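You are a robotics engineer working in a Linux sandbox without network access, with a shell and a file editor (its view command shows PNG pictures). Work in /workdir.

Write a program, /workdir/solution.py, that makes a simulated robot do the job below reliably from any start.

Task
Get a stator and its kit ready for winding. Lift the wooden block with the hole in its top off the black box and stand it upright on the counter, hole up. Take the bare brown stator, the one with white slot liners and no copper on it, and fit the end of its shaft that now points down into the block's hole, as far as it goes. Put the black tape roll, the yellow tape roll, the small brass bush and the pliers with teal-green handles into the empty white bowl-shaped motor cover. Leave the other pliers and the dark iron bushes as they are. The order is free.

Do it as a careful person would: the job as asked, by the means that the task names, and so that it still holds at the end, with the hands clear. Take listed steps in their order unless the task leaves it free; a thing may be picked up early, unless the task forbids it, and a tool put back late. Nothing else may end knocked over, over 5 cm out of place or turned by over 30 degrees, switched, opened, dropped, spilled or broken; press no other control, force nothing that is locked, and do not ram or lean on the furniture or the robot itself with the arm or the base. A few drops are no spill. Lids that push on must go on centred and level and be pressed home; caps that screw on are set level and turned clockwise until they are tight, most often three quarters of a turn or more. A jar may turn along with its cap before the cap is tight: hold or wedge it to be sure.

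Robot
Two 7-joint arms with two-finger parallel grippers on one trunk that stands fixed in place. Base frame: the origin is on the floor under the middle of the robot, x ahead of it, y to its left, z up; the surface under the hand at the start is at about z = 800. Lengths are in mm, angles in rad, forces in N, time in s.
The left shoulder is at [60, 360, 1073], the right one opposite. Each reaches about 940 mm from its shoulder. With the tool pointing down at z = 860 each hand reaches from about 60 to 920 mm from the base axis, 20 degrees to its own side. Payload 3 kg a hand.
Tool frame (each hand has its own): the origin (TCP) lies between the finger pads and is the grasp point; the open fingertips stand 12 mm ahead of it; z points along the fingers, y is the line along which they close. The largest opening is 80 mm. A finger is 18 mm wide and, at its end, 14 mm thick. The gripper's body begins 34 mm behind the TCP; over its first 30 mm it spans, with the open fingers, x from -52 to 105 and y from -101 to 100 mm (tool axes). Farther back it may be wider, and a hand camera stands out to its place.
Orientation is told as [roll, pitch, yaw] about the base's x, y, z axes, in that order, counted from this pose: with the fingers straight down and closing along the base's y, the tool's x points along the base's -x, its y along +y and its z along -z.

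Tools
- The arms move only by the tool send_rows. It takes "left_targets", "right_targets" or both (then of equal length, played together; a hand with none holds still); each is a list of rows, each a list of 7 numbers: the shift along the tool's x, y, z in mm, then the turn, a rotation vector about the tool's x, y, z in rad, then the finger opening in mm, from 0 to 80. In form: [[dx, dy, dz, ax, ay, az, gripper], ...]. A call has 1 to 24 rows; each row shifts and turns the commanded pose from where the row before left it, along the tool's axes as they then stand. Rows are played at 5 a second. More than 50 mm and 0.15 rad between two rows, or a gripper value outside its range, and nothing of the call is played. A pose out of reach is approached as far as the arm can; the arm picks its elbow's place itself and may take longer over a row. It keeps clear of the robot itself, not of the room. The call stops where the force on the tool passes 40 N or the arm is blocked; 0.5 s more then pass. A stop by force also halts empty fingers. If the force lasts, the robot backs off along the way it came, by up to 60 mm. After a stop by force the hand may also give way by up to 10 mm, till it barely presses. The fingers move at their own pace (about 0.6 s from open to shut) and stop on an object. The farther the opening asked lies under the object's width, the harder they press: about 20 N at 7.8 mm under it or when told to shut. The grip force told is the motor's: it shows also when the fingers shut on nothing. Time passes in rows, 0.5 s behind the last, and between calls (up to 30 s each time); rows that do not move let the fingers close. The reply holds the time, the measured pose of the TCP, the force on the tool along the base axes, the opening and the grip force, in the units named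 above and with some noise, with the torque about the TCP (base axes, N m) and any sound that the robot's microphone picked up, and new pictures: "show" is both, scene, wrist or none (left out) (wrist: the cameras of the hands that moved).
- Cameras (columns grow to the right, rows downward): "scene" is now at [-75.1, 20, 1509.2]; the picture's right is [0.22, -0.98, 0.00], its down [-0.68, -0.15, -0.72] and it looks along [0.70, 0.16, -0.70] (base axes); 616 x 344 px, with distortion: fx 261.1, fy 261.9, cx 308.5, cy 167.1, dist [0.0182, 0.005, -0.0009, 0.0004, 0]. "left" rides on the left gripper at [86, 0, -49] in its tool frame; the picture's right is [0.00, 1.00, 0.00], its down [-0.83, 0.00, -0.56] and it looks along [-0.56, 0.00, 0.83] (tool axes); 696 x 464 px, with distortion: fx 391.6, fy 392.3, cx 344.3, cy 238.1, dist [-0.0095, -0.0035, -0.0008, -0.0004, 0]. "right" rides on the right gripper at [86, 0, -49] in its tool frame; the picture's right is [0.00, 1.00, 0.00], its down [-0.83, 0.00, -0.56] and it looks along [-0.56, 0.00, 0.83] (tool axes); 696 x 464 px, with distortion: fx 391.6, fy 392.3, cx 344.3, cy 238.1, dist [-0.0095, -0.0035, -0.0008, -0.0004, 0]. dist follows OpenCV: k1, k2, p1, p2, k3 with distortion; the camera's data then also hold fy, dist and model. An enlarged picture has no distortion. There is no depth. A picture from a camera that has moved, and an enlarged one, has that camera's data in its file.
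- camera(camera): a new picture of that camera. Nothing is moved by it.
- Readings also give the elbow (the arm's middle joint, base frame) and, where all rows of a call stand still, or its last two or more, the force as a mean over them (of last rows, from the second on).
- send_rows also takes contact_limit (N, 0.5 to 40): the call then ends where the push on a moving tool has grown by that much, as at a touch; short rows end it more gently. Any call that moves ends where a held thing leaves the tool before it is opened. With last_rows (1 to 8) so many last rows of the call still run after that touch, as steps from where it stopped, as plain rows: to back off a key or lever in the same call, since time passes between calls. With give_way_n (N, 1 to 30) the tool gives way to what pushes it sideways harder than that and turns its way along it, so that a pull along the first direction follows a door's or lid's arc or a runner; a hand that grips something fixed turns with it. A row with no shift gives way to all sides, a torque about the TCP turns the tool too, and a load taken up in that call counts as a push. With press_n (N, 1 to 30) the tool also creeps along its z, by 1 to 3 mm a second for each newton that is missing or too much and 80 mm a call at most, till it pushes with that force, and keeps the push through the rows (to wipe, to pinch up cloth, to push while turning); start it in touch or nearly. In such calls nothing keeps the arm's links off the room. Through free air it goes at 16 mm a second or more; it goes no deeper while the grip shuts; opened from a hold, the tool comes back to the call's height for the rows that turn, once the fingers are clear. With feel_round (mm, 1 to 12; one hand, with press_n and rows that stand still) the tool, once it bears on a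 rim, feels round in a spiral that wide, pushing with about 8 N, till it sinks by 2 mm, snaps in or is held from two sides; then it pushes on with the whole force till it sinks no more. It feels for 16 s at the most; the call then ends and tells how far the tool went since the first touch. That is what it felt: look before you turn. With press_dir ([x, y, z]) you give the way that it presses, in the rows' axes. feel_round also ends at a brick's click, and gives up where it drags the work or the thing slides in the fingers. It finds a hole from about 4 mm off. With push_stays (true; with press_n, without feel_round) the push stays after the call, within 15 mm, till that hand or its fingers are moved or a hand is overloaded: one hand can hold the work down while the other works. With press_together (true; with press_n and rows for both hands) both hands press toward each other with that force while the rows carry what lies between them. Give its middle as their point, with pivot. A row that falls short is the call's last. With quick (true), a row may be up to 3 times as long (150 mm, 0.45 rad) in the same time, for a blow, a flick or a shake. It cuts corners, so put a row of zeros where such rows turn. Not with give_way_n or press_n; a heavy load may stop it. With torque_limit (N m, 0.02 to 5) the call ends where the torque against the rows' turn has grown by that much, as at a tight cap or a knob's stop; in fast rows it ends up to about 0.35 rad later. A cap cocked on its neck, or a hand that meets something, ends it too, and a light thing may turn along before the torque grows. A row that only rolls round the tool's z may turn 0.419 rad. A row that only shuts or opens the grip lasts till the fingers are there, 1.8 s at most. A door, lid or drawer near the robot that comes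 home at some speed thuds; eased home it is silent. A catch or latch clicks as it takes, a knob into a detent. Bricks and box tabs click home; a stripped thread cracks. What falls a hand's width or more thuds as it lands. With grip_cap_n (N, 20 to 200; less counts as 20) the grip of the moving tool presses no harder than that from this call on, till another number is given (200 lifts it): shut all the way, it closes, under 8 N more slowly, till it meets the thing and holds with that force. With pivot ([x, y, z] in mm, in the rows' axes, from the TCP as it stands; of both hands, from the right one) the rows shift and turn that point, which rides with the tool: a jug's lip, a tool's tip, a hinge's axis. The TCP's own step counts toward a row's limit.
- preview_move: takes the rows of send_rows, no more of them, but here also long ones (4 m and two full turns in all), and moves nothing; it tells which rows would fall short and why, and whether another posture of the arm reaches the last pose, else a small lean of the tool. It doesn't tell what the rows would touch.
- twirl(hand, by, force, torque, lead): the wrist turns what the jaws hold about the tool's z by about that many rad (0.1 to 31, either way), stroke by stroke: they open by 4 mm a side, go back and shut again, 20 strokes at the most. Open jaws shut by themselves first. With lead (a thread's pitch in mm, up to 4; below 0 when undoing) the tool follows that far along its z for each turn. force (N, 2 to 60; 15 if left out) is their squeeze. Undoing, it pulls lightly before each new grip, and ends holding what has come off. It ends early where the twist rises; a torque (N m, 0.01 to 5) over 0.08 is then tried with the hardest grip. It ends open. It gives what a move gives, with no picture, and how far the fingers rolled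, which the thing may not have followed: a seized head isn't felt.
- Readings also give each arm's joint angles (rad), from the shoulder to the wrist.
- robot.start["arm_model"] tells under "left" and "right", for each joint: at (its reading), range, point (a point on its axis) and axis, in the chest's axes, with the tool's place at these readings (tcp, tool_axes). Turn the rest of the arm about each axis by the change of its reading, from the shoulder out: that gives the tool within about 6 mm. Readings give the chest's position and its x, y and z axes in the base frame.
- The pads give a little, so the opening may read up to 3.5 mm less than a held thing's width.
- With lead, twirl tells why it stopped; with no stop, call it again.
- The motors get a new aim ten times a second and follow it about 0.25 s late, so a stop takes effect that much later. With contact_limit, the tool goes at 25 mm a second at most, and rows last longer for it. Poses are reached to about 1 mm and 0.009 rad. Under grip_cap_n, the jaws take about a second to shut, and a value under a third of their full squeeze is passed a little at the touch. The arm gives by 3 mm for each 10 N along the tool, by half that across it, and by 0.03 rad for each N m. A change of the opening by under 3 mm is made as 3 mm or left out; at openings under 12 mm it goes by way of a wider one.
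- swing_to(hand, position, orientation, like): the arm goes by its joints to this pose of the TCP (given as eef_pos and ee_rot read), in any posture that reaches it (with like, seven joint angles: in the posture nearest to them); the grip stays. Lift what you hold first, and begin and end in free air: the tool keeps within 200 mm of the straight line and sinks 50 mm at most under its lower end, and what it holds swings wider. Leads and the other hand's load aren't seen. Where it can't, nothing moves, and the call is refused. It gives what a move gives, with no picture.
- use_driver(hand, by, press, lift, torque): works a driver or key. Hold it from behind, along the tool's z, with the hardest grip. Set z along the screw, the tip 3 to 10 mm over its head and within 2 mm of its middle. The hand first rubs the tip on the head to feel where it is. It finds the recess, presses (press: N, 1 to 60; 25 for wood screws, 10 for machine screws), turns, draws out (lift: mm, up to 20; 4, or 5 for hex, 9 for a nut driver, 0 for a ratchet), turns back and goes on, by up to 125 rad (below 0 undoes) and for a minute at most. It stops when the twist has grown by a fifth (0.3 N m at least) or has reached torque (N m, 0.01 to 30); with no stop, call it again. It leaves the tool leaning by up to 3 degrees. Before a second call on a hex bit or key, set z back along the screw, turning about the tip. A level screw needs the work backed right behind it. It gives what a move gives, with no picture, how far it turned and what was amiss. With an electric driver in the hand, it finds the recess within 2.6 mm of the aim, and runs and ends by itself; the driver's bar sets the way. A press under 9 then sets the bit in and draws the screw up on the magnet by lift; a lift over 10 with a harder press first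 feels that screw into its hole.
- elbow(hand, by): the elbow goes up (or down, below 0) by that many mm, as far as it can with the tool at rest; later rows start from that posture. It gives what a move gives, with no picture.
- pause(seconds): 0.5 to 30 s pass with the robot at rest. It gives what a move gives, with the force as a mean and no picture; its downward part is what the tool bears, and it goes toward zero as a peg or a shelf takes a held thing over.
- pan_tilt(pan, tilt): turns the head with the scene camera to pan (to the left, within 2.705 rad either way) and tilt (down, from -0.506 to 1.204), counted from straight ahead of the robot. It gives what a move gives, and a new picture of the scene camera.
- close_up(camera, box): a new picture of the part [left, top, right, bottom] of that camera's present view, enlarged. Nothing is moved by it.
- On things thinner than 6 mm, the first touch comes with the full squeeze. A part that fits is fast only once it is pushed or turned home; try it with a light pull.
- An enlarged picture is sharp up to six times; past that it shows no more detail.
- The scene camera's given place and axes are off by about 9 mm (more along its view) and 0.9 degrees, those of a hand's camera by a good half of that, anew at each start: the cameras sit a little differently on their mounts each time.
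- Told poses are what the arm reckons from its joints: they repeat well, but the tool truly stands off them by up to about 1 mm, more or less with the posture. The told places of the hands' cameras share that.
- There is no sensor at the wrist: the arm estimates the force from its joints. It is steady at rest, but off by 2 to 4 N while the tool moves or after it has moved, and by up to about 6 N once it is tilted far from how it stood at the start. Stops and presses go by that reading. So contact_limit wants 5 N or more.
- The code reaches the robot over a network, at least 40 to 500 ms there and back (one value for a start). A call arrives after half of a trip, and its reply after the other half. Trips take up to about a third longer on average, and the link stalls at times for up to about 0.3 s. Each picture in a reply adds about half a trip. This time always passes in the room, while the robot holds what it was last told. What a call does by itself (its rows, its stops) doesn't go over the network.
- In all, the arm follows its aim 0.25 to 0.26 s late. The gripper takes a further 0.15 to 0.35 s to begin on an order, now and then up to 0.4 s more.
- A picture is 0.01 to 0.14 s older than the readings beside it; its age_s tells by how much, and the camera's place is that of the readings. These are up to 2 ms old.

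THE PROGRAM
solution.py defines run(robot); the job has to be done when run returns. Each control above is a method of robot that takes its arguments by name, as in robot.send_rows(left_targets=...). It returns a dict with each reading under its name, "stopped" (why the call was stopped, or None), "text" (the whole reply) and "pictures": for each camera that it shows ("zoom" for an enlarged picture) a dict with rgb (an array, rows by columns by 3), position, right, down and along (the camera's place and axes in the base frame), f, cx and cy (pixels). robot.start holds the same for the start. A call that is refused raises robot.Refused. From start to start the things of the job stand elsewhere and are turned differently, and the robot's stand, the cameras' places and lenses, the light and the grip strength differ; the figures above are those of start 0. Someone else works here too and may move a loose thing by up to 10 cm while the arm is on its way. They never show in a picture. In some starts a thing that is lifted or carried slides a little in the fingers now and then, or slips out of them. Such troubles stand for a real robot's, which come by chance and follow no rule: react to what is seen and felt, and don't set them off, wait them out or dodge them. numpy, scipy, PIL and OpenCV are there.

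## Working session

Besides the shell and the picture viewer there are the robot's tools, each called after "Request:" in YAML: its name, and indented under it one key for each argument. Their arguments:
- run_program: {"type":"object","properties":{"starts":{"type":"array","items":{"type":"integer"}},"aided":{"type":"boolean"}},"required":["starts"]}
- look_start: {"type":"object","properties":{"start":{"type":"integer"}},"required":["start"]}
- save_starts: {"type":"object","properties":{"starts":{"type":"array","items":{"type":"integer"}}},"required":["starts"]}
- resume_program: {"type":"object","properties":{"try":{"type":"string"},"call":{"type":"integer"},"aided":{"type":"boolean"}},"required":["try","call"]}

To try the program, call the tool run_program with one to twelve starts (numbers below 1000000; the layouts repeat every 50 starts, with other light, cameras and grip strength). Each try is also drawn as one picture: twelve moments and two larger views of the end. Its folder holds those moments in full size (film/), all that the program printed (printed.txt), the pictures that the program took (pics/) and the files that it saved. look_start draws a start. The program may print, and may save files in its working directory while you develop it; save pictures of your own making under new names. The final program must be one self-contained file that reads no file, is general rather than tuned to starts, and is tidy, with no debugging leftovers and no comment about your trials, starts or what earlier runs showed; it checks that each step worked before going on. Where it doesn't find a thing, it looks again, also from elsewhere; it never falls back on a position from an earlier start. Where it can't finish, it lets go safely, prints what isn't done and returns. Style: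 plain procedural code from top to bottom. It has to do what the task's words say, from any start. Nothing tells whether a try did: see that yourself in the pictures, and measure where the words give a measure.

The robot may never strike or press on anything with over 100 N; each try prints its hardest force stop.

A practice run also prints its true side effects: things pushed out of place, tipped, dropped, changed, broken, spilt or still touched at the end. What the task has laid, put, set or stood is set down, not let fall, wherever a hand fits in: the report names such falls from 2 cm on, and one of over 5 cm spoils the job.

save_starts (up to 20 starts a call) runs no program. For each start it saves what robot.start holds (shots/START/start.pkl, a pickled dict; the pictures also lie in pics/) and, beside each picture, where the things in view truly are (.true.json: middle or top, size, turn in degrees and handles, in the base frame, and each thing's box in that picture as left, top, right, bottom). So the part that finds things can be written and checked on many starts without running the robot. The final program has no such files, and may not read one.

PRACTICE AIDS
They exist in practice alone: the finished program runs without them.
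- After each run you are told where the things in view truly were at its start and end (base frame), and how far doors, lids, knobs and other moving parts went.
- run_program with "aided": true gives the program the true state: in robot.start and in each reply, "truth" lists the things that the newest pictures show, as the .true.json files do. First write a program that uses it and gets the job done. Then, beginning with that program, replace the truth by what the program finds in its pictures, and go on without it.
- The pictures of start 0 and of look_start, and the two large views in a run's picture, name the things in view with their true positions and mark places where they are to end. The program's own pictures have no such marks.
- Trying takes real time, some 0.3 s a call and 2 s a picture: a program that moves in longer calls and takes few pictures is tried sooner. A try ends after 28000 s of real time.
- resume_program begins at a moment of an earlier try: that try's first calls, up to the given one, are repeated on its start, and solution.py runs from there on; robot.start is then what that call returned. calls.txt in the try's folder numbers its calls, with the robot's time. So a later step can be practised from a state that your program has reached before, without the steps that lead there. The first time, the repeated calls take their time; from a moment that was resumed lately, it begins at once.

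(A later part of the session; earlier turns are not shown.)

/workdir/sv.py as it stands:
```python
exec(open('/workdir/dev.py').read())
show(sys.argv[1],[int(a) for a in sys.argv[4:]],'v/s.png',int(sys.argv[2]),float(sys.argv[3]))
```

```bash
cd /workdir && cat src/40_room.py src/50_look.py; cat debug_tail.py; cat ev.sh lg.sh; ls; ls runs 2>/dev/null | tail -20
```

```text
# ---------------------------------------------------------------- what stands in the way

def relief(name, thing, grow=0.0):
    """The height of one thing over the counter, on the map's grid."""
    offset = ROOM["grid"] - at_height(thing["at"], COUNTER)
    radius = np.linalg.norm(offset, axis=2)
    top = thing["at"][2] - COUNTER
    if name == "cover":
        return (radius < RINGS[name][1] + grow) * np.interp(radius, (48, 60), (18, top))
    if name in RINGS:
        return (radius < RINGS[name][1] + 2 + grow) * top
    if name == "stator":
        axis = thing["axis"]
        rise = -(offset @ axis) / axis[2]
        along = np.clip(offset @ axis / (1 - axis[2] ** 2 + 1e-9), 0, SHAFT_ABOVE)
        shaft = np.linalg.norm(offset[..., :2] - along[..., None] * axis[:2], axis=2) < 10 + grow
        core = np.hypot(radius, rise) < CORE_RADIUS + grow + np.maximum(rise, 0) / 3
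        return np.maximum(core * np.maximum(top + rise, 1), shaft * (top + SHAFT_ABOVE * axis[2] + 4))
    x, y, _ = np.moveaxis(offset @ turn(UP * thing["yaw"]), 2, 0)
    if name == "pliers":
        half_width = np.interp(x, (10, 60, NOSE), (26, 12, 5)) + grow
        return ((x > HANDLE_LINE[0, 0] - grow) & (x < NOSE + grow) & (np.abs(y) < half_width)) * (top + 8)
    return ((np.abs(x) < BLOCK_HALF[0] + grow) & (np.abs(y) < BLOCK_HALF[1] + grow)) * top


def map_room(views):
    """Map the bare counter and the height of the clutter on it."""
    grid = ROOM["grid"] = level_grid(*WORK_AREA, COUNTER, MAP_CELL)
    seen = np.array([warp(view, "room", grid) > 0.99 for view in views])
    wood = np.array([cv2.blur(warp(view, "counter", grid), (2, 2)) > 0.5 for view in views]) & seen
    logs = np.ma.array([warp(view, "log", grid) for view in views], mask=np.repeat(~seen[..., None], 3, 3))
    logs -= np.ma.median((logs - np.ma.median(logs, 0)).reshape(len(views), -1, 3), 1)[:, None, None]
    offsets = np.abs(logs - np.ma.median(logs, 0)).max(3).filled(1)
    agree = np.array([cv2.blur(offset, (3, 3)) < 0.08 for offset in offsets])
    flat = ndimage.binary_opening(agree.sum(0) >= np.maximum(3, 0.5 * seen.sum(0)), np.ones((7, 7)))
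    bare = wood.sum(0) >= np.maximum(2, 0.4 * seen.sum(0))
    extent = np.zeros(bare.shape, np.uint8)
    cells = np.argwhere(ndimage.binary_opening(bare, np.ones((25, 25))))[:, ::-1]
    if len(cells):
        cv2.fillConvexPoly(extent, cv2.convexHull(np.vstack([cells, cells + [0, len(grid)]]).astype(np.int32)), 1)
    inner = cv2.erode(extent, np.ones((7, 7)))

    # The air between a camera and ground that it sees is free; where only other things are seen is clutter.
    free, barred = np.zeros((2, MAP_LEVELS, *bare.shape), np.uint8)
    for view, sees, ground in zip(views, seen, (wood & (offsets < 0.2)) | (agree & flat)):
        eye = camera_pose(view)[0]
        foot = (eye[:2] - WORK_AREA[0]) / MAP_CELL
        sight = (sees.astype(np.uint8) + ndimage.binary_opening(ground, np.ones((3, 3)))) * inner
        for level in range(MAP_LEVELS):
            k = (eye[2] - COUNTER) / (eye[2] - COUNTER - (level + 0.5) * MAP_STEP)
            spread = np.array([[k, 0, (1 - k) * foot[1]], [0, k, (1 - k) * foot[0]]])
            through = cv2.warpAffine(sight, spread, sight.shape[::-1], flags=cv2.INTER_NEAREST | cv2.WARP_INVERSE_MAP)
            free[level] += through == 2
            barred[level] += through == 1
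    clutter = np.zeros(bare.shape)
    for level in range(MAP_LEVELS):
        borne = (clutter == level * MAP_STEP) | (level * MAP_STEP < 60)
        clutter[borne & (free[level] == 0) & (barred[level] >= 2)] = (level + 1) * MAP_STEP
    for name, thing in THINGS.items():
        under = relief(name, thing, 7.0) > 0
        clutter[under] = 0
        bare |= under & (name in KIT)
    ROOM.update(bare=ndimage.binary_closing(bare, np.ones((3, 3))) & (extent > 0), clutter=clutter)


def heights(skip, margin):
    """The height of all but one thing over the counter, each grown by the margin."""
    top = np.max([ROOM["clutter"]] + [relief(name, thing) for name, thing in THINGS.items() if name != skip], 0)
    top = cv2.dilate(top, disc(margin / MAP_CELL))
    return top + margin * (top > 0)


def sinking(points, top):
    """How far each point lies under the mapped surface."""
    cells = np.clip(np.rint((points[..., :2] - WORK_AREA[0]) / MAP_CELL).astype(int), 0, np.array(top.shape) - 1)
    return COUNTER + top[cells[..., 0], cells[..., 1]] - points[..., 2]


def box_points(x, y, z, step=9.0):
    axes = [np.linspace(low, high, int(abs(high - low) / step) + 2) for low, high in (x, y)]
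    return np.array(list(itertools.product(*axes, z)), float)


def hand_points(opening):
    """Points on the fingers, the gripper's body, its camera and the wrist, in the tool's axes."""
    parts = [box_points((-26, 26), (-101, 101), (-34,)), box_points((-33, 33), (-103, 103), (-60, -100), 20),
             box_points((-52, -30), (-25, 25), (-39, -78)), box_points((70, 105), (-17, 17), (-34, -60)),
             box_points((33, 70), (-6, 6), (-58,)), box_points((-50, 50), (-50, 50), (-110, -160), 20)]
    for side in (-1, 1):
        near = side * opening / 2
        parts += [box_points((-9, 9), (near, near + side * 14), (FINGERTIP,), 5),
                  box_points((-11, 11), (near + side * 14, near + side * 26), (-22,), 6)]
    return np.vstack(parts)


def crowding(pose, points, tops):
    """0 where the points have ample room in this pose; over 4 where they touch something."""
    spots = pose[0] + points @ pose[1].T
    depths = [ramp(sinking(spots, top), 0, 8) for top in tops]
    return sum(weight * (depth.max() + 10 * depth.mean()) for weight, depth in zip((6, 1.5, 0.5), depths))


def margins(skip):
    return [heights(skip, margin) for margin in (0.0, 5.0, 12.5)]
# ---------------------------------------------------------------- going about and looking

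def travel(robot, hand, goal, load=None):
    """Go to the pose just high enough to clear everything; load holds a carried thing's points in the tool's axes."""
    park(robot, OTHER[hand])
    step = 40.0 if load is None else 28.0
    path = [tool_pose(hand)] + poses_between(hand, tool_pose(hand), goal, 0.8 * step, 0.125)
    z = np.array([position[2] for position, _ in path])
    if "clutter" in ROOM:
        points = hand_points(80) if load is None else np.vstack([hand_points(NOW[hand + "_finger_gap"]), load])
        top = np.maximum(heights(None, 12.5), 20)
        z += [max(sinking(position + points @ axes.T, top).max() + 5, 0) for position, axes in path]
        z[:-1] = ndimage.maximum_filter1d(z, 3)[:-1]
        z = np.minimum(np.maximum.accumulate(z), np.maximum.accumulate(z[::-1])[::-1])
    easing = [shifted(path[0], rise * UP) for rise in (2, 6, 14) if load is not None and rise < z[0] - path[0][0][2]]
    path = [(at_height(position, level), axes) for (position, axes), level in zip(path, z)]
    return move(robot, hand, easing + path + [goal], step) is None and short_of(hand, goal) < 25


def park(robot, hand):
    rest = np.array([400.0, 430.0 * SIDE[hand], COUNTER + 440]), tool_axes(0)
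    if short_of(hand, rest) > 25:
        position, axes = tool_pose(hand)
        move(robot, hand, [(at_height(position, max(position[2], COUNTER + 250)), axes), rest])


def look(robot, hand):
    picture = note(robot.camera(camera=hand))["pictures"][hand]
    view = make_view(hand, picture, tool_pose(hand), NOW[hand + "_finger_gap"])
    add_layers(view)
    return view


def within_reach(hand, position, axes):
    """The pose, drawn as far toward the arm's easy range as it has to be."""
    easy = at_height(SHOULDER[hand] + [380, 0, 0], position[2])
    for place in np.linspace(position, easy, 31):
        if strain(hand, place, axes) < 1.8:
            break
    return place, axes


def view_pose(target, yaw, slant, height=440.0):
    """The pose from which a hand's camera looks down at the target."""
    axes = tool_axes(yaw, CAMERA_SLANT - slant)
    return at_height(target, COUNTER + height) - heading(yaw) * height * np.tan(slant) - axes @ CAMERA_PLACE, axes


def look_at(robot, hand, target, yaw, slant):
    OPENING[hand] = 80.0
    travel(robot, hand, within_reach(hand, *view_pose(target, yaw, slant)))
    return look(robot, hand)


def look_from_three_sides(robot, target):
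    hand = min(SIDE, key=lambda h: apart(SHOULDER[h], target) + 0.3 * apart(tool_pose(h)[0], target))
    return [look_at(robot, hand, target, yaw, slant) for yaw, slant in ((1.2, 0.4), (0.0, 0.25), (-1.2, 0.4))]


def look_round(robot, front):
    """Pictures of the whole counter from both hands; front is the x of its near edge."""
    return [look_at(robot, hand, (front + x, y), yaw, slant) for hand, x, y, yaw, slant in ROUND]


def survey(robot):
    """Calibrate the cameras, find the things and map the counter."""
    first = look_at(robot, "right", (520, -120), 0.0, 0.2)
    grid = level_grid(*WORK_AREA, COUNTER, MAP_CELL)
    wood = ndimage.binary_opening(cv2.blur(warp(first, "counter", grid), (5, 5)) > 0.5, np.ones((15, 15)))
    ROOM["front"] = grid[np.argmax(wood.sum(1) > 0.5 * wood.sum(1).max()), 0, 0]
    views = [first] + look_round(robot, ROOM["front"])
    calibrate(views)
    for view in views:
        view["room"] = past_fingers(view)
    for name in LEAST_SCORE:
        remember(name, find(views, name, WORK_AREA))
    map_room(views)


def remember(name, thing):
    THINGS.pop(name, None)
    if thing:
        THINGS[name] = thing
        LAST_SEEN[name] = thing["at"]
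        if name == "block" and not on_counter(thing):
            THINGS.setdefault("box", {"at": at_height(thing["at"], COUNTER + BOX_HEIGHT), "yaw": thing["yaw"]})
    return thing


def on_counter(block):
    return block["at"][2] < COUNTER + 2 * BLOCK_HALF[2] + 10


def locate(robot, name):
    """Where the thing is. If that isn't known, look near where it last was, from several sides, then all round."""
    if name not in THINGS and name in LAST_SEEN:
        last = LAST_SEEN[name]
        if remember(name, find(look_from_three_sides(robot, last), name, around(last, 220))):
            THINGS[name]["unmoved"] = apart(THINGS[name]["at"], last) < 4
    if name not in THINGS:
        LAST_SEEN.pop(name, None)
        remember(name, find(look_round(robot, ROOM["front"] + 60), name, WORK_AREA))
    return THINGS.get(name)


def spot_with_load(robot, hand, name, poses, load):
    """Look for the thing past what the hand carries, from one pose after the other; returns the view that shows it."""
    for pose in poses:
        travel(robot, hand, pose, load)
        if not holds(hand):
            return None
        view = look(robot, hand)
        position, axes = view["tool"]
        if name == "block":
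            cv2.fillConvexPoly(view["room"], cv2.convexHull(project(view, position + load @ axes.T)).astype(np.int32), 0)
        seen = find([view], name, around(LAST_SEEN[name], 110))
        if seen:
            remember(name, seen)
            return view
    return remember(name, None)




# DEBUG
import pickle as _pk, time as _tm
_LOG = open('log.txt', 'w'); _N = [0]
_TN = {'black tape': 'insulating tape roll', 'yellow tape': 'yellow tape roll', 'bush': 'brass shaft bush', 'cover': 'spare cover', 'block': 'wooden stator stand', 'stator': 'bare stator', 'pliers': 'teal nose pliers'}
def _f(x):
    if isinstance(x, dict): return '{' + ' '.join(f'{k}={_f(v)}' for k, v in x.items()) + '}' if 'rgb' not in x else 'view%s' % x.get('n')
    if isinstance(x, np.ndarray) and x.shape == (3, 3): return 'rpy' + _f(Rotation.from_matrix(x @ FINGERS_DOWN).as_euler('xyz'))
    if isinstance(x, np.ndarray) and x.size > 9: return 'arr'
    if isinstance(x, (np.ndarray, list, tuple)): return '[' + ','.join(_f(v) for v in x) + ']'
    if isinstance(x, (float, np.floating)): return '%.2f' % x if abs(x) < 4 else '%.1f' % x
    return str(x) if isinstance(x, (str, int, bool, np.bool_, type(None))) else ''
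def _log(*a): print('%.0f' % NOW.get('time_s', 0), *a, file=_LOG, flush=True)
def _truth(name):
    for t in NOW.get('truth') or []:
        if t['name'] == _TN.get(name): return 'TRUE %s %s %s' % (t.get('centre', t.get('top')), t.get('yaw'), t.get('tilt'))
    return ''
_WAS = {}; _HELD = {}
def _watch(r):
    for t in r.get('truth') or []:
        if 'centre' not in t or 'handle' in t['name'] or 'wound' in t['name'] or 'iron' in t['name']: continue
        n = t['name']; c = np.array(t['centre'], float); h = _HELD.get(n)
        if h and OPENING[h] > 0: _HELD.pop(n); _WAS.pop(n, None); h = None; _log('  FREE', n, _f(c), t.get('yaw'), t.get('tilt'))
        key = (in_hand(h, c) if h else c)
        if n in _WAS and np.linalg.norm(key - _WAS[n]) < (2.5 if h else 4): continue
        if n in _WAS: _log('  SLID' if h else '  MOVED', n, _f(_WAS[n]), _f(key), t.get('yaw'), t.get('tilt'), _f(c) if h else '')
        _WAS[n] = key
def _wrap(n):
    g = globals()[n]
    def w(*a, **k):
        r = g(*a, **k); extra = ''
        if n == 'look':
            _N[0] += 1; r['n'] = _N[0]
            _pk.dump({'view': {q: r[q] for q in ('hand', 'tool', 'opening', 'eye', 'axes', 'focal', 'centre', 'dist')}, 'jpg': cv2.imencode('.png', r['rgb'])[1], 'truth': NOW.get('truth')}, open('view%03d.pkl' % _N[0], 'wb')); return r
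        if n == 'calibrate': _pk.dump(dict(MOUNT), open('mount.pkl', 'wb')); extra = _f(MOUNT)
        if n == 'map_room': _pk.dump(({q: v for q, v in ROOM.items() if q != 'grid'}, dict(THINGS)), open('room.pkl', 'wb'))
        if n == 'move':
            if r: _log('  STOP', a[1], r[:90], _f(tool_pose(a[1])[0]), NOW[a[1] + '_contact_force'])
            return r
        if n == 'note':
            s = [l for l in r.get('text', '').split('\n') if 'sound' in l or 'heard' in l]
            if s: _log('  SOUND', s)
            _watch(r)
            return r
        if n in ('feel_to', 'set_fingers', 'travel'): extra = _f(tool_pose(a[1])[0]) + ' F' + _f(NOW[a[1] + '_contact_force']) + ' gap %.1f' % NOW[a[1] + '_finger_gap']
        if n in ('find', 'find_again'): extra = _truth(a[1])
        if n == 'take' and r: _HELD[_TN[a[1]]] = r; _WAS.pop(_TN[a[1]], None); _watch(NOW)
        if n in ('find', 'calibrate', 'map_room') and len(a[0]) > 2: a = ([a[0][0], a[0][-1]],) + a[1:]
        if n == 'upright_stator': extra = _truth('stator')
        _log(n, _f([x for x in a if x is not a[0] or not hasattr(x, 'send_rows')][:2 if n in ('find', 'travel', 'find_again', 'plan_berth') else 1 if n == 'grip_flat' else 4]), '->', _f(r), extra)
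        return r
    globals()[n] = w
for _n in 'look calibrate map_room move note feel_to set_fingers travel find find_again grip_flat lies_in_cover upright_stator plan_grasp plan_berth plan_stand take put_away stand_block seat_stator'.split(): _wrap(_n)
_run = run
def run(robot):
    _run(robot)
    if 'cover' in LAST_SEEN: look_at(robot, 'right', LAST_SEEN['cover'] + [-90, -110, 0], 0.0, 0.4); park(robot, 'right')
    _log('cpu', _tm.process_time())
#!/bin/bash
# events of a run
for d in $(ls -dv runs/$1_start*); do echo "== $d $(tail -1 $d/printed.txt)"; grep -E "SLID|MOVED|SOUND|> None|> False|force on the tool passed|blocked" $d/log.txt | grep -v -E "calibrate|map_room" | cut -c1-${3:-130} | head -${2:-12}; done
lg () 
{ 
    awk -v a=$2 -v b=$3 '$1>=a && $1<=b' runs/$1/log.txt | grep -v -E "travel.*True|STOP.*as was asked" | cut -c1-${4:-170}
}
base.py
build.sh
calib_dev.py
debug_tail.py
dev.py
ed.py
ev.sh
geo.py
lg.sh
mont.py
pics
runs
shots
solution.py
src
src_v1
src_v2
start0
sv.py
t1.py
t2.py
t3.py
t4.py
t5.py
t6.py
t7.py
tab.py
v
008_start5
008_start8
009_start0
010_start0
010_start3
010_start8
011_start1
011_start13
011_start2
011_start20
011_start21
011_start4
011_start5
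011_start7
012_start1
012_start21
012_start23
012_start3
012_start7
012_start8
```

```bash
cd /workdir && source lg.sh; grep -n "plan_grasp \[pliers" runs/012_start7/log.txt | head -3; lg 012_start7 280 560 200 | head -90
```

```text
143:241 plan_grasp [pliers] -> [7.7,left,0.00,0.00] 
169:276 plan_grasp [pliers] -> [1.15,left,0.00,0.00] 
189:302 plan_grasp [pliers] -> [1.17,left,0.00,0.00] 
280 find_again [view44,pliers] -> {score=0.84 at=[413.2,346.7,812.5] yaw=-0.22 pitch=0.10 roll=0.25 spread=0.00} TRUE [458.0, 328.0, 807.0] -13.0 15
281 find_again [view45,pliers] -> {score=0.80 at=[414.6,347.0,812.5] yaw=-0.22 pitch=0.09 roll=0.25 spread=0.00} TRUE [458.0, 328.0, 807.0] -13.0 15
286 feel_to [left,[[413.6,347.2,813.7],rpy[0.04,0.00,-0.22]],7] -> 0.55 [413.4,346.7,813.9] F[-1.90,-0.50,2.80] gap 62.3
288 set_fingers [left,0] -> 48.1 [413.8,346.7,814.0] F[-1.50,0.90,4.0] gap 48.1
288 grip_flat [left] -> True 
288 take [pliers] -> left 
288 plan_berth [left,pliers] -> [[605.6,127.9,872.3],rpy[-0.08,0.33,-1.03]] 
290   SLID teal nose pliers [-48.2,-8.7,6.5] [-47.0,-17.7,52.4] -13.0 15 [456.0,322.0,807.0]
290   STOP left stopped in row 5 (left hand): the held thing left the tool; the commanded pose is now the  [413.6,347.3,860.2] [1.0, 0.4, 1.1]
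290 travel [left,[[624.9,94.9,923.0],rpy[0.00,0.00,-1.02]]] -> False [413.6,347.3,860.2] F[1.00,0.40,1.10] gap 0.0
291   FREE teal nose pliers [456.0,322.0,807.0] -13.0 15
291 set_fingers [left,62] -> 61.7 [413.7,347.2,860.0] F[1.00,0.40,1.10] gap 61.7
293 put_away [pliers] -> False 
302 find [[view46,view48],pliers] -> {score=0.84 at=[411.0,341.4,810.3] yaw=-0.23 pitch=0.07 roll=0.25 spread=0.00} TRUE [456.0, 322.0, 807.0] -13.0 15
302 plan_grasp [pliers] -> [1.17,left,0.00,0.00] 
312 find_again [view49,pliers] -> {score=0.84 at=[412.8,340.3,810.5] yaw=-0.22 pitch=0.06 roll=0.24 spread=0.00} TRUE [456.0, 322.0, 807.0] -13.0 15
314 find_again [view50,pliers] -> {score=0.81 at=[413.4,340.5,810.6] yaw=-0.22 pitch=0.06 roll=0.24 spread=0.01} TRUE [456.0, 322.0, 807.0] -13.0 15
319 feel_to [left,[[412.6,340.7,813.7],rpy[0.04,0.00,-0.22]],7] -> 0.86 [412.4,341.3,814.2] F[0.50,0.90,1.50] gap 61.7
322   MOVED red nose pliers [456.0,384.0,805.0] [456.0,378.0,805.0] 20.0 0 
322 set_fingers [left,0] -> 48.1 [412.5,341.3,814.5] F[-1.20,-0.10,1.20] gap 48.1
322 grip_flat [left] -> True 
322 take [pliers] -> left 
322 plan_berth [left,pliers] -> [[606.9,128.2,874.7],rpy[-0.08,0.36,-1.04]] 
323   SLID teal nose pliers [-47.7,-9.2,7.0] [-47.8,-19.2,55.5] -11.0 14 [455.0,314.0,807.0]
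323   STOP left stopped in row 5 (left hand): the held thing left the tool; the commanded pose is now the  [412.3,341.2,863.3] [0.1, 0.7, 0.3]
323 travel [left,[[625.6,95.1,923.0],rpy[0.00,0.00,-1.02]]] -> False [412.3,341.2,863.3] F[0.10,0.70,0.30] gap 0.0
325   FREE teal nose pliers [455.0,314.0,807.0] -11.0 14
325 set_fingers [left,62] -> 62.5 [412.5,340.9,863.2] F[0.90,-0.30,0.90] gap 62.5
327 put_away [pliers] -> False 
336 find [[view51,view53],pliers] -> {score=0.79 at=[409.2,331.3,810.2] yaw=-0.21 pitch=0.05 roll=0.25 spread=0.02} TRUE [455.0, 314.0, 807.0] -11.0 14
336 plan_grasp [pliers] -> [8.9,left,0.00,0.00] 
348 find_again [view54,pliers] -> {score=0.80 at=[410.4,330.7,810.4] yaw=-0.20 pitch=0.05 roll=0.24 spread=0.02} TRUE [455.0, 314.0, 807.0] -11.0 14
350 find_again [view55,pliers] -> {score=0.79 at=[411.2,330.8,810.5] yaw=-0.20 pitch=0.05 roll=0.24 spread=0.02} TRUE [455.0, 314.0, 807.0] -11.0 14
355   STOP left stopped in row 3 (left hand): the force on the tool passed its limit at 40 N (the readings [410.8,331.1,818.4] [-0.4, -0.1, 1.8]
356 feel_to [left,[[410.5,330.9,813.6],rpy[0.04,0.00,-0.20]],7] -> 3.01 [410.7,331.5,816.6] F[-0.30,0.30,0.40] gap 61.9
358   MOVED red nose pliers [456.0,378.0,805.0] [457.0,372.0,805.0] 23.0 0 
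358 set_fingers [left,0] -> 47.9 [410.8,331.5,816.6] F[-0.30,0.10,0.70] gap 47.9
358 grip_flat [left] -> True 
358 take [pliers] -> left 
358 plan_berth [left,pliers] -> [[607.8,127.3,876.6],rpy[-0.09,0.36,-1.03]] 
360   SLID teal nose pliers [-47.9,-9.6,9.5] [-45.7,8.3,106.7] 6.0 20 [459.0,333.0,808.0]
360   STOP left stopped in row 7 (left hand): the held thing left the tool; the commanded pose is now the  [411.9,330.4,914.4] [0.1, 1.0, 0.3]
360 travel [left,[[626.0,94.7,923.0],rpy[0.00,0.00,-1.02]]] -> False [411.9,330.4,914.4] F[0.10,1.00,0.30] gap 16.9
360 find [[view56],cover] -> None TRUE [640.0, 70.0, 807.0] -90.0 None
366   SLID teal nose pliers [-45.7,8.3,106.7] [355.4,-17.2,245.3] 6.0 20 [459.0,333.0,808.0]
367   FREE teal nose pliers [459.0,333.0,808.0] 6.0 20
367 set_fingers [left,62] -> 62.5 [660.3,39.8,1053.0] F[0.00,0.90,0.60] gap 62.5
369 put_away [pliers] -> False 
380 find [[view57,view59],pliers] -> {score=0.93 at=[421.8,304.7,821.2] yaw=0.09 pitch=-0.10 roll=-0.76 spread=0.00} TRUE [459.0, 333.0, 808.0] 6.0 20
380 plan_grasp [pliers] -> [7.4,left,0.00,0.00] 
384 find_again [view60,pliers] -> None TRUE [459.0, 333.0, 808.0] 6.0 20
385 take [pliers] -> None 
385 put_away [pliers] -> False 
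394 find [[view61,view63],pliers] -> {score=0.87 at=[410.5,335.9,811.9] yaw=0.12 pitch=0.08 roll=0.33 spread=0.00} TRUE [459.0, 333.0, 808.0] 6.0 20
394 plan_grasp [pliers] -> [0.88,left,0.00,0.00] 
398 find_again [view64,pliers] -> {score=0.83 at=[412.0,336.5,812.1] yaw=0.12 pitch=0.07 roll=0.32 spread=0.00} TRUE [459.0, 333.0, 808.0] 6.0 20
400 find_again [view65,pliers] -> {score=0.80 at=[412.7,336.4,812.3] yaw=0.11 pitch=0.07 roll=0.32 spread=0.01} TRUE [459.0, 333.0, 808.0] 6.0 20
404 feel_to [left,[[412.0,336.3,814.2],rpy[0.05,0.00,0.12]],7] -> 0.46 [411.8,335.9,814.4] F[0.40,1.40,1.20] gap 61.9
406 set_fingers [left,0] -> 47.0 [411.8,335.9,814.6] F[0.50,1.50,1.40] gap 47.0
406 grip_flat [left] -> True 
406 take [pliers] -> left 
406 plan_berth [left,pliers] -> [[605.8,128.1,873.4],rpy[-0.11,0.35,-1.03]] 
408   SLID teal nose pliers [-46.5,-8.8,6.2] [-49.2,-5.8,73.5] 4.0 22 [461.0,340.0,808.0]
408   STOP left stopped in row 6 (left hand): the held thing left the tool; the commanded pose is now the  [412.0,336.6,881.8] [-0.6, -0.3, 0.1]
408 travel [left,[[625.0,95.1,923.0],rpy[0.00,0.00,-1.01]]] -> False [412.0,336.6,881.8] F[-0.60,-0.30,0.10] gap 0.0
410   FREE teal nose pliers [461.0,340.0,808.0] 4.0 22
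410 set_fingers [left,62] -> 61.7 [412.0,336.6,881.9] F[0.10,-0.30,0.30] gap 61.7
411 put_away [pliers] -> False 
420 find [[view66,view68],pliers] -> {score=0.90 at=[413.4,344.4,813.1] yaw=0.09 pitch=0.09 roll=0.35 spread=0.00} TRUE [461.0, 340.0, 808.0] 4.0 22
420 plan_grasp [pliers] -> [0.54,left,0.00,0.00] 
424 find_again [view69,pliers] -> {score=0.86 at=[414.1,344.0,813.2] yaw=0.09 pitch=0.09 roll=0.35 spread=0.00} TRUE [461.0, 340.0, 808.0] 4.0 22
426 find_again [view70,pliers] -> {score=0.81 at=[414.7,344.6,813.3] yaw=0.09 pitch=0.08 roll=0.35 spread=0.00} TRUE [461.0, 340.0, 808.0] 4.0 22
431 feel_to [left,[[414.2,344.4,814.4],rpy[0.05,0.00,0.09]],7] -> 0.67 [414.3,344.9,814.8] F[-0.30,-0.50,1.50] gap 61.7
433 set_fingers [left,0] -> 46.6 [414.4,344.8,814.7] F[0.10,1.30,5.3] gap 46.6
433 grip_flat [left] -> True 
433 take [pliers] -> left 
433 plan_berth [left,pliers] -> [[613.9,141.3,872.4],rpy[-0.12,0.11,-1.20]] 
435   SLID teal nose pliers [-45.9,-9.6,6.1] [-54.3,-17.8,91.8] 0.0 18 [469.0,337.0,807.0]
435   STOP left stopped in row 7 (left hand): the held thing left the tool; the commanded pose is now the  [414.0,344.6,899.8] [0.7, 0.9, -0.2]
435 travel [left,[[628.3,101.3,923.0],rpy[0.00,0.00,-1.20]]] -> False [414.0,344.6,899.8] F[0.70,0.90,-0.20] gap 0.0
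437   FREE teal nose pliers [469.0,337.0,807.0] 0.0 18
437 set_fingers [left,62] -> 61.7 [414.4,344.6,900.1] F[0.80,0.60,-0.10] gap 61.7
438 put_away [pliers] -> False 
447 cpu 63.953927105
```

```bash
cd /workdir && source lg.sh; lg 012_start7 235 281 200 | head -40; python3 sv.py 012_start7 3 0.7 37 38 39 44 45 46; ls runs/012_start7 | head -20
```

```text
238 feel_to [right,[[453.3,-225.8,955.8],rpy[-0.00,0.02,0.44]],14] -> 22.2 [453.4,-226.4,978.0] F[-1.50,1.40,-12.1] gap 14.9
238 upright_stator [view37,[452.4,-226.1,932.5]] -> {score=0.34 at=[451.4,-227.0,922.8] axis=[0.00,0.00,1.00]} TRUE [452.0, -227.0, 931.0] -148.0 0
240   FREE bare stator [453.0,-227.0,931.0] -148.0 0
240 set_fingers [right,50] -> 49.9 [453.0,-225.8,978.1] F[-0.90,0.50,0.80] gap 49.9
241 upright_stator [view38,[452.4,-226.1,932.5]] -> {score=0.40 at=[451.8,-226.5,922.7] axis=[0.00,0.00,1.00]} TRUE [453.0, -227.0, 931.0] -148.0 0
241 seat_stator [] -> True 
241 plan_grasp [pliers] -> [7.7,left,0.00,0.00] 
247 find_again [view39,pliers] -> {score=0.82 at=[401.9,377.8,815.4] yaw=-0.08 pitch=0.03 roll=0.33 spread=0.01} TRUE [450.0, 365.0, 808.0] -5.0 18
248 find_again [view40,pliers] -> {score=0.79 at=[401.4,377.7,815.3] yaw=-0.08 pitch=0.03 roll=0.33 spread=0.01} TRUE [450.0, 365.0, 808.0] -5.0 18
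251 feel_to [left,[[402.1,377.7,815.4],rpy[0.05,0.00,-0.08]],7] -> 0.43 [402.4,377.6,815.1] F[0.40,0.30,1.70] gap 61.9
253 set_fingers [left,0] -> 46.6 [402.4,377.6,815.3] F[1.70,0.70,1.00] gap 46.6
255   MOVED teal nose pliers [450.0,365.0,808.0] [448.0,331.0,811.0] -5.0 28 
255   MOVED red nose pliers [455.0,395.0,805.0] [456.0,384.0,805.0] 15.0 0 
257   MOVED teal nose pliers [448.0,331.0,811.0] [448.0,329.0,807.0] -4.0 15 
257 set_fingers [left,62] -> 61.6 [399.6,343.3,819.0] F[0.40,0.40,0.70] gap 61.6
259 feel_to [left,[[399.2,342.8,811.5],rpy[0.00,0.00,-0.08]],7] -> 0.83 [398.8,342.6,812.2] F[0.70,0.10,4.3] gap 61.7
261 set_fingers [left,0] -> 47.5 [399.0,342.8,812.2] F[-0.50,0.60,7.4] gap 47.5
261 grip_flat [left] -> True 
261 take [pliers] -> left 
261 plan_berth [left,pliers] -> [[606.6,126.6,876.9],rpy[-0.00,0.42,-1.05]] 
263   SLID teal nose pliers [-49.9,-8.7,5.3] [-59.3,-8.2,75.7] -14.0 25 [458.0,330.0,808.0]
263   STOP left stopped in row 7 (left hand): the held thing left the tool; the commanded pose is now the  [399.2,343.0,883.4] [0.3, 1.5, 0.2]
263 travel [left,[[625.3,94.2,923.0],rpy[0.00,0.00,-1.05]]] -> False [399.2,343.0,883.4] F[0.30,1.50,0.20] gap 0.0
265   FREE teal nose pliers [458.0,328.0,807.0] -13.0 15
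265 set_fingers [left,62] -> 62.3 [399.3,342.9,883.4] F[0.60,1.80,0.30] gap 62.3
267 put_away [pliers] -> False 
276 find [[view41,view43],pliers] -> {score=0.87 at=[412.2,348.0,812.5] yaw=-0.22 pitch=0.10 roll=0.26 spread=0.00} TRUE [458.0, 328.0, 807.0] -13.0 15
276 plan_grasp [pliers] -> [1.15,left,0.00,0.00] 
280 find_again [view44,pliers] -> {score=0.84 at=[413.2,346.7,812.5] yaw=-0.22 pitch=0.10 roll=0.25 spread=0.00} TRUE [458.0, 328.0, 807.0] -13.0 15
281 find_again [view45,pliers] -> {score=0.80 at=[414.6,347.0,812.5] yaw=-0.22 pitch=0.09 roll=0.25 spread=0.00} TRUE [458.0, 328.0, 807.0] -13.0 15
calls.txt
film
film.png
log.txt
mount.pkl
pics
printed.txt
room.pkl
solution.py
view001.pkl
view002.pkl
view003.pkl
view004.pkl
view005.pkl
view006.pkl
view007.pkl
view008.pkl
view009.pkl
view010.pkl
view011.pkl
```

View /workdir/v/s.png

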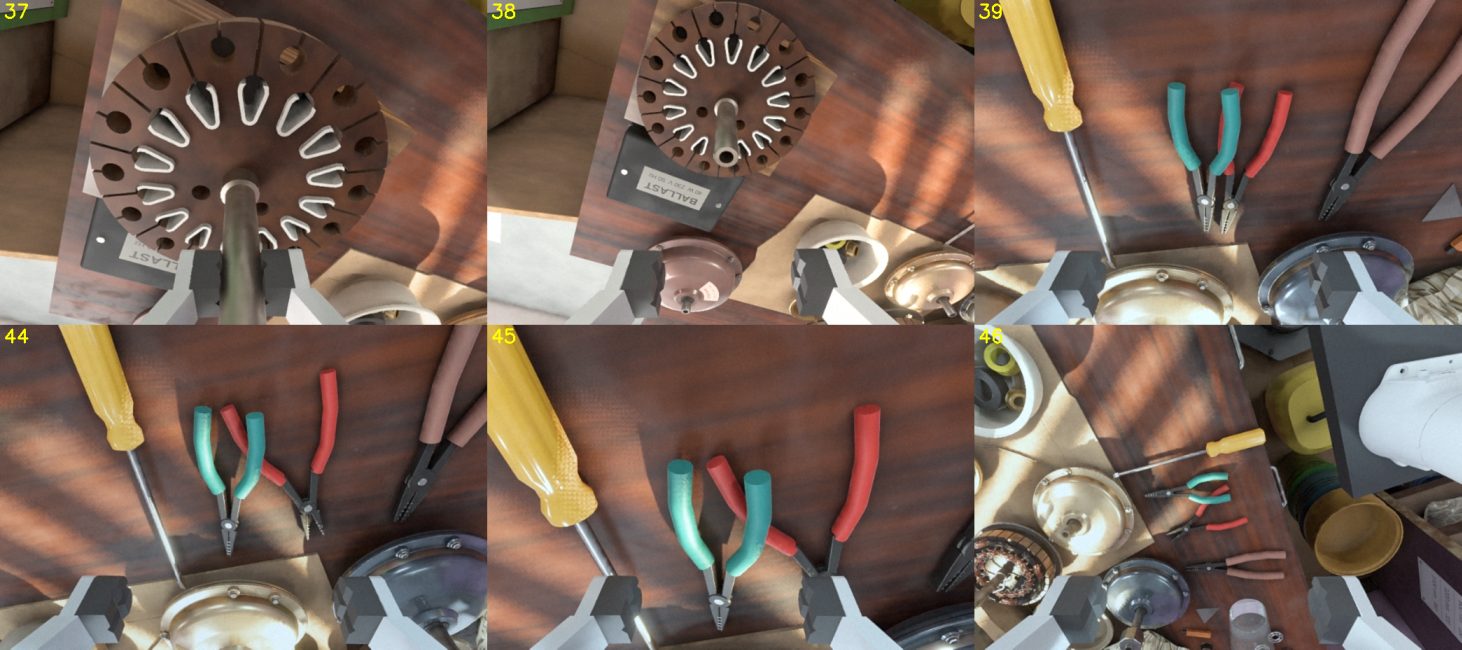

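```bash
cd /workdir && for d in runs/00[5-9]_start* runs/010_start* runs/011_start* runs/012_start*; do echo "== $d $(tail -1 $d/printed.txt)"; grep -E "(SLID|FREE|MOVED) (teal|red)|take \[pliers|put_away \[pliers" $d/log.txt | cut -c1-120 | head -12; done | head -150
```

```text
== runs/005_start0 shut right t 17.8 [450.2, -99.8, 1150.1] [-0.002, -0.002, -0.497] F [-1.6, -0.4, -0.1] T [0.03, -0.14, 0.03] gap 0.0 16.2
== runs/006_start0     bare stator ([393.0, 62.0, 1054.0], -84.0, 1)
== runs/007_start0     teal nose pliers ([447.0, 381.0, 814.0], -24.0, 161)
== runs/008_start0 right 480 -120 None 0.2574689855190232 False
== runs/008_start20 right 480 -120 None 1.2130300324037653 False
== runs/008_start21 right 480 -120 None 0.7086773450318335 False
== runs/008_start3 right 480 -120 None 1.3184601166044612 False
== runs/008_start37 right 480 -120 None 0.916525574247235 False
== runs/008_start39 right 480 -120 None 1.7597671989778079 False
== runs/008_start5 right 480 -120 None 1.2558679532509007 False
== runs/008_start8 right 480 -120 None 0.5686796219324873 False
== runs/009_start0 Not done: stator, black tape, pliers
1624 take [pliers] -> left 
1667 put_away [pliers] -> False 
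1687 take [pliers] -> left 
1715 put_away [pliers] -> False 
1736 take [pliers] -> None 
1736 put_away [pliers] -> False 
1740 take [pliers] -> None 
1740 put_away [pliers] -> False 
1744 take [pliers] -> None 
1744 put_away [pliers] -> False 
== runs/010_start0 Not done: stator
355 take [pliers] -> left 
357   MOVED teal nose pliers handle [433.0,388.0,816.0] [433.0,388.0,861.0] None None 
362   MOVED teal nose pliers handle [433.0,388.0,861.0] [653.0,72.0,926.0] None None 
365   MOVED teal nose pliers handle [653.0,72.0,926.0] [628.0,112.0,915.0] None None 
368   SLID teal nose pliers [-48.3,-9.6,8.2] [-49.2,-9.9,4.4] -62.0 23 [618.0,87.0,857.0]
368   MOVED teal nose pliers handle [628.0,112.0,915.0] [629.0,112.0,868.0] None None 
371   FREE teal nose pliers [619.0,85.0,857.0] -64.0 18
371   MOVED teal nose pliers handle [629.0,112.0,868.0] [630.0,112.0,862.0] None None 
373 put_away [pliers] -> True 
== runs/010_start3 Not done: stator, pliers
294   MOVED teal nose pliers handle [383.0,388.0,816.0] [383.0,386.0,821.0] None None 
294 take [pliers] -> left 
296   SLID teal nose pliers [-48.7,-8.4,-4.4] [-58.1,-17.4,25.4] -3.0 15 [401.0,359.0,807.0]
296   MOVED teal nose pliers handle [383.0,386.0,821.0] [383.0,381.0,814.0] None None 
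298   FREE teal nose pliers [401.0,359.0,807.0] -3.0 15
300 put_away [pliers] -> False 
324 take [pliers] -> right 
325   MOVED teal nose pliers handle [383.0,381.0,814.0] [382.0,382.0,860.0] None None 
331   MOVED teal nose pliers handle [382.0,382.0,860.0] [524.0,116.0,921.0] None None 
333   MOVED teal nose pliers handle [524.0,116.0,921.0] [512.0,135.0,934.0] None None 
336   MOVED teal nose pliers handle [512.0,135.0,934.0] [512.0,135.0,882.0] None None 
339   FREE teal nose pliers [514.0,185.0,809.0] 124.0 0
== runs/010_start8 Not done: stator
299 take [pliers] -> left 
301   MOVED teal nose pliers handle [633.0,388.0,816.0] [633.0,388.0,860.0] None None 
303   SLID teal nose pliers [-48.3,-10.4,8.2] [-87.8,-84.7,175.8] 37.0 19 [684.0,305.0,813.0]
303   MOVED teal nose pliers handle [633.0,388.0,860.0] [655.0,310.0,808.0] None None 
304   FREE teal nose pliers [684.0,305.0,814.0] 37.0 20
306 put_away [pliers] -> False 
323 take [pliers] -> left 
324   MOVED teal nose pliers handle [655.0,310.0,808.0] [655.0,310.0,852.0] None None 
330   MOVED teal nose pliers handle [655.0,310.0,852.0] [761.0,85.0,1022.0] None None 
332   MOVED teal nose pliers handle [761.0,85.0,1022.0] [775.0,31.0,1021.0] None None 
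335   MOVED teal nose pliers handle [775.0,31.0,1021.0] [753.0,10.0,929.0] None None 
338   MOVED teal nose pliers handle [753.0,10.0,929.0] [753.0,10.0,877.0] None None 
== runs/011_start1 Not done: bush, pliers
455 take [pliers] -> left 
463   SLID teal nose pliers [-48.9,-9.4,5.6] [-49.1,-8.6,8.3] -49.0 20 [700.0,47.0,921.0]
466   SLID teal nose pliers [-49.1,-8.6,8.3] [-48.9,-7.6,13.5] -50.0 37 [663.0,87.0,898.0]
468   SLID teal nose pliers [-48.9,-7.6,13.5] [-67.0,-19.0,20.1] -51.0 23 [663.0,68.0,851.0]
469   SLID teal nose pliers [-67.0,-19.0,20.1] [-65.5,-19.5,17.0] -51.0 23 [663.0,68.0,851.0]
472   FREE teal nose pliers [649.0,84.0,853.0] -73.0 21
475 put_away [pliers] -> False 
493 take [pliers] -> None 
493 put_away [pliers] -> False 
511 take [pliers] -> None 
511 put_away [pliers] -> False 
== runs/011_start13 All done.
214 take [pliers] -> left 
226   SLID teal nose pliers [-46.6,-10.3,14.1] [-47.9,-9.0,10.8] 18.0 27 [619.0,53.0,859.0]
228   FREE teal nose pliers [631.0,57.0,854.0] 20.0 18
230 put_away [pliers] -> True 
== runs/011_start2 All done.
225 take [pliers] -> left 
227   SLID teal nose pliers [-48.5,-9.7,14.3] [-49.1,-8.2,17.4] -4.0 30 [452.0,367.0,850.0]
240   FREE teal nose pliers [620.0,74.0,854.0] -54.0 18
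241 put_away [pliers] -> True 
== runs/011_start20 All done.
229 take [pliers] -> left 
240   SLID teal nose pliers [-47.7,-9.6,-6.6] [-47.5,-9.2,-11.6] 1.0 27 [598.0,124.0,860.0]
243   FREE teal nose pliers [608.0,125.0,854.0] 2.0 17
245 put_away [pliers] -> True 
== runs/011_start21 Not done: bush, pliers
533 take [pliers] -> left 
536   SLID teal nose pliers [-47.6,-9.6,6.2] [-22.2,24.5,109.5] 5.0 0 [459.0,356.0,806.0]
536   MOVED red nose pliers [455.0,395.0,805.0] [454.0,399.0,805.0] -19.0 0 
538   FREE teal nose pliers [459.0,356.0,806.0] 5.0 0
539 put_away [pliers] -> False 
551 take [pliers] -> None 
551 put_away [pliers] -> False 
564 take [pliers] -> None 
564 put_away [pliers] -> False 
== runs/011_start4 All done.
248 take [pliers] -> left 
262   FREE teal nose pliers [610.0,63.0,857.0] -13.0 19
264 put_away [pliers] -> True 
== runs/011_start5 All done.
233 take [pliers] -> left 
234   SLID teal nose pliers [-48.0,-9.6,4.8] [-48.4,-9.4,8.3] -5.0 25 [451.0,366.0,850.0]
240   SLID teal nose pliers [-48.4,-9.4,8.3] [-48.7,-9.2,12.4] -9.0 29 [663.0,57.0,916.0]
244   SLID teal nose pliers [-48.7,-9.2,12.4] [-55.8,-27.0,10.7] -10.0 27 [617.0,47.0,858.0]
248   FREE teal nose pliers [616.0,48.0,851.0] -10.0 23
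249 put_away [pliers] -> True 
== runs/011_start7 Not done: bush
337 take [pliers] -> left 
338   SLID teal nose pliers [-47.4,-9.3,0.10] [-57.6,-35.6,26.1] 18.0 30 [454.0,339.0,813.0]
343   SLID teal nose pliers [-57.6,-35.6,26.1] [-60.8,-38.7,28.0] -17.0 25 [633.0,20.0,899.0]
348   SLID teal nose pliers [-60.8,-38.7,28.0] [-51.6,-25.5,18.2] -50.0 31 [596.0,78.0,861.0]
350   FREE teal nose pliers [612.0,68.0,851.0] -49.0 24
352 put_away [pliers] -> True 
== runs/012_start1 All done.
307   MOVED teal nose pliers [500.0,365.0,808.0] [497.0,330.0,809.0] -6.0 19 
307   MOVED red nose pliers [505.0,395.0,805.0] [505.0,383.0,805.0] 14.0 0 
312 take [pliers] -> left 
325   SLID teal nose pliers [-50.8,-7.9,5.1] [-50.2,-8.4,2.61] -51.0 29 [667.0,80.0,855.0]
328   FREE teal nose pliers [668.0,72.0,851.0] -55.0 22
348 put_away [pliers] -> True 
== runs/012_start21 All done.
252   MOVED teal nose pliers [450.0,365.0,808.0] [447.0,330.0,810.0] -5.0 19 
252   MOVED red nose pliers [455.0,395.0,805.0] [459.0,384.0,805.0] 15.0 0 
258 take [pliers] -> left 
265   SLID teal nose pliers [-47.5,-9.4,5.8] [-47.3,-8.1,12.6] 30.0 26 [663.0,67.0,909.0]
270   SLID teal nose pliers [-47.3,-8.1,12.6] [-47.7,-8.8,9.9] 29.0 37 [622.0,45.0,857.0]
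272   FREE teal nose pliers [634.0,48.0,850.0] 26.0 21
287 put_away [pliers] -> True 
== runs/012_start23 All done.
284   MOVED teal nose pliers [400.0,365.0,808.0] [397.0,331.0,810.0] -6.0 20 
284   MOVED red nose pliers [405.0,395.0,805.0] [408.0,384.0,805.0] 15.0 0 
288 take [pliers] -> right 
298   SLID teal nose pliers [-49.3,-9.7,5.4] [-48.8,-10.4,0.62] -42.0 29 [566.0,77.0,857.0]
301   FREE teal nose pliers [570.0,69.0,853.0] -45.0 18
324 put_away [pliers] -> True 
== runs/012_start3 All done.
259   MOVED teal nose pliers [400.0,365.0,808.0] [397.0,331.0,809.0] -5.0 23 
259   MOVED red nose pliers [405.0,395.0,805.0] [407.0,384.0,805.0] 14.0 0 
264 take [pliers] -> right 
267   SLID teal nose pliers [-48.0,-9.5,5.4] [-46.9,6.1,136.6] -18.0 164 [463.0,256.0,814.0]
272   SLID teal nose pliers [-46.9,6.1,136.6] [253.9,66.1,240.6] -18.0 164 [463.0,256.0,814.0]
274   FREE teal nose pliers [463.0,256.0,814.0] -18.0 164
276 put_away [pliers] -> False 
306   MOVED teal nose pliers [463.0,256.0,814.0] [463.0,252.0,815.0] -16.0 159 
306 take [pliers] -> left 
309   SLID teal nose pliers [-50.9,8.5,0.30] [-37.5,-20.0,100.0] -14.0 0 [464.0,204.0,807.0]
311   FREE teal nose pliers [464.0,204.0,807.0] -14.0 0
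313 put_away [pliers] -> False 
== runs/012_start7 Not done: pliers
255   MOVED teal nose pliers [450.0,365.0,808.0] [448.0,331.0,811.0] -5.0 28 grep: runs/005_start0/log.txt: No such file or directory
grep: runs/006_start0/log.txt: No such file or directory
grep: runs/007_start0/log.txt: No such file or directory
grep: runs/008_start0/log.txt: No such file or directory
grep: runs/008_start20/log.txt: No such file or directory
grep: runs/008_start21/log.txt: No such file or directory
grep: runs/008_start3/log.txt: No such file or directory
grep: runs/008_start37/log.txt: No such file or directory
grep: runs/008_start39/log.txt: No such file or directory
grep: runs/008_start5/log.txt: No such file or directory
grep: runs/008_start8/log.txt: No such file or directory
```

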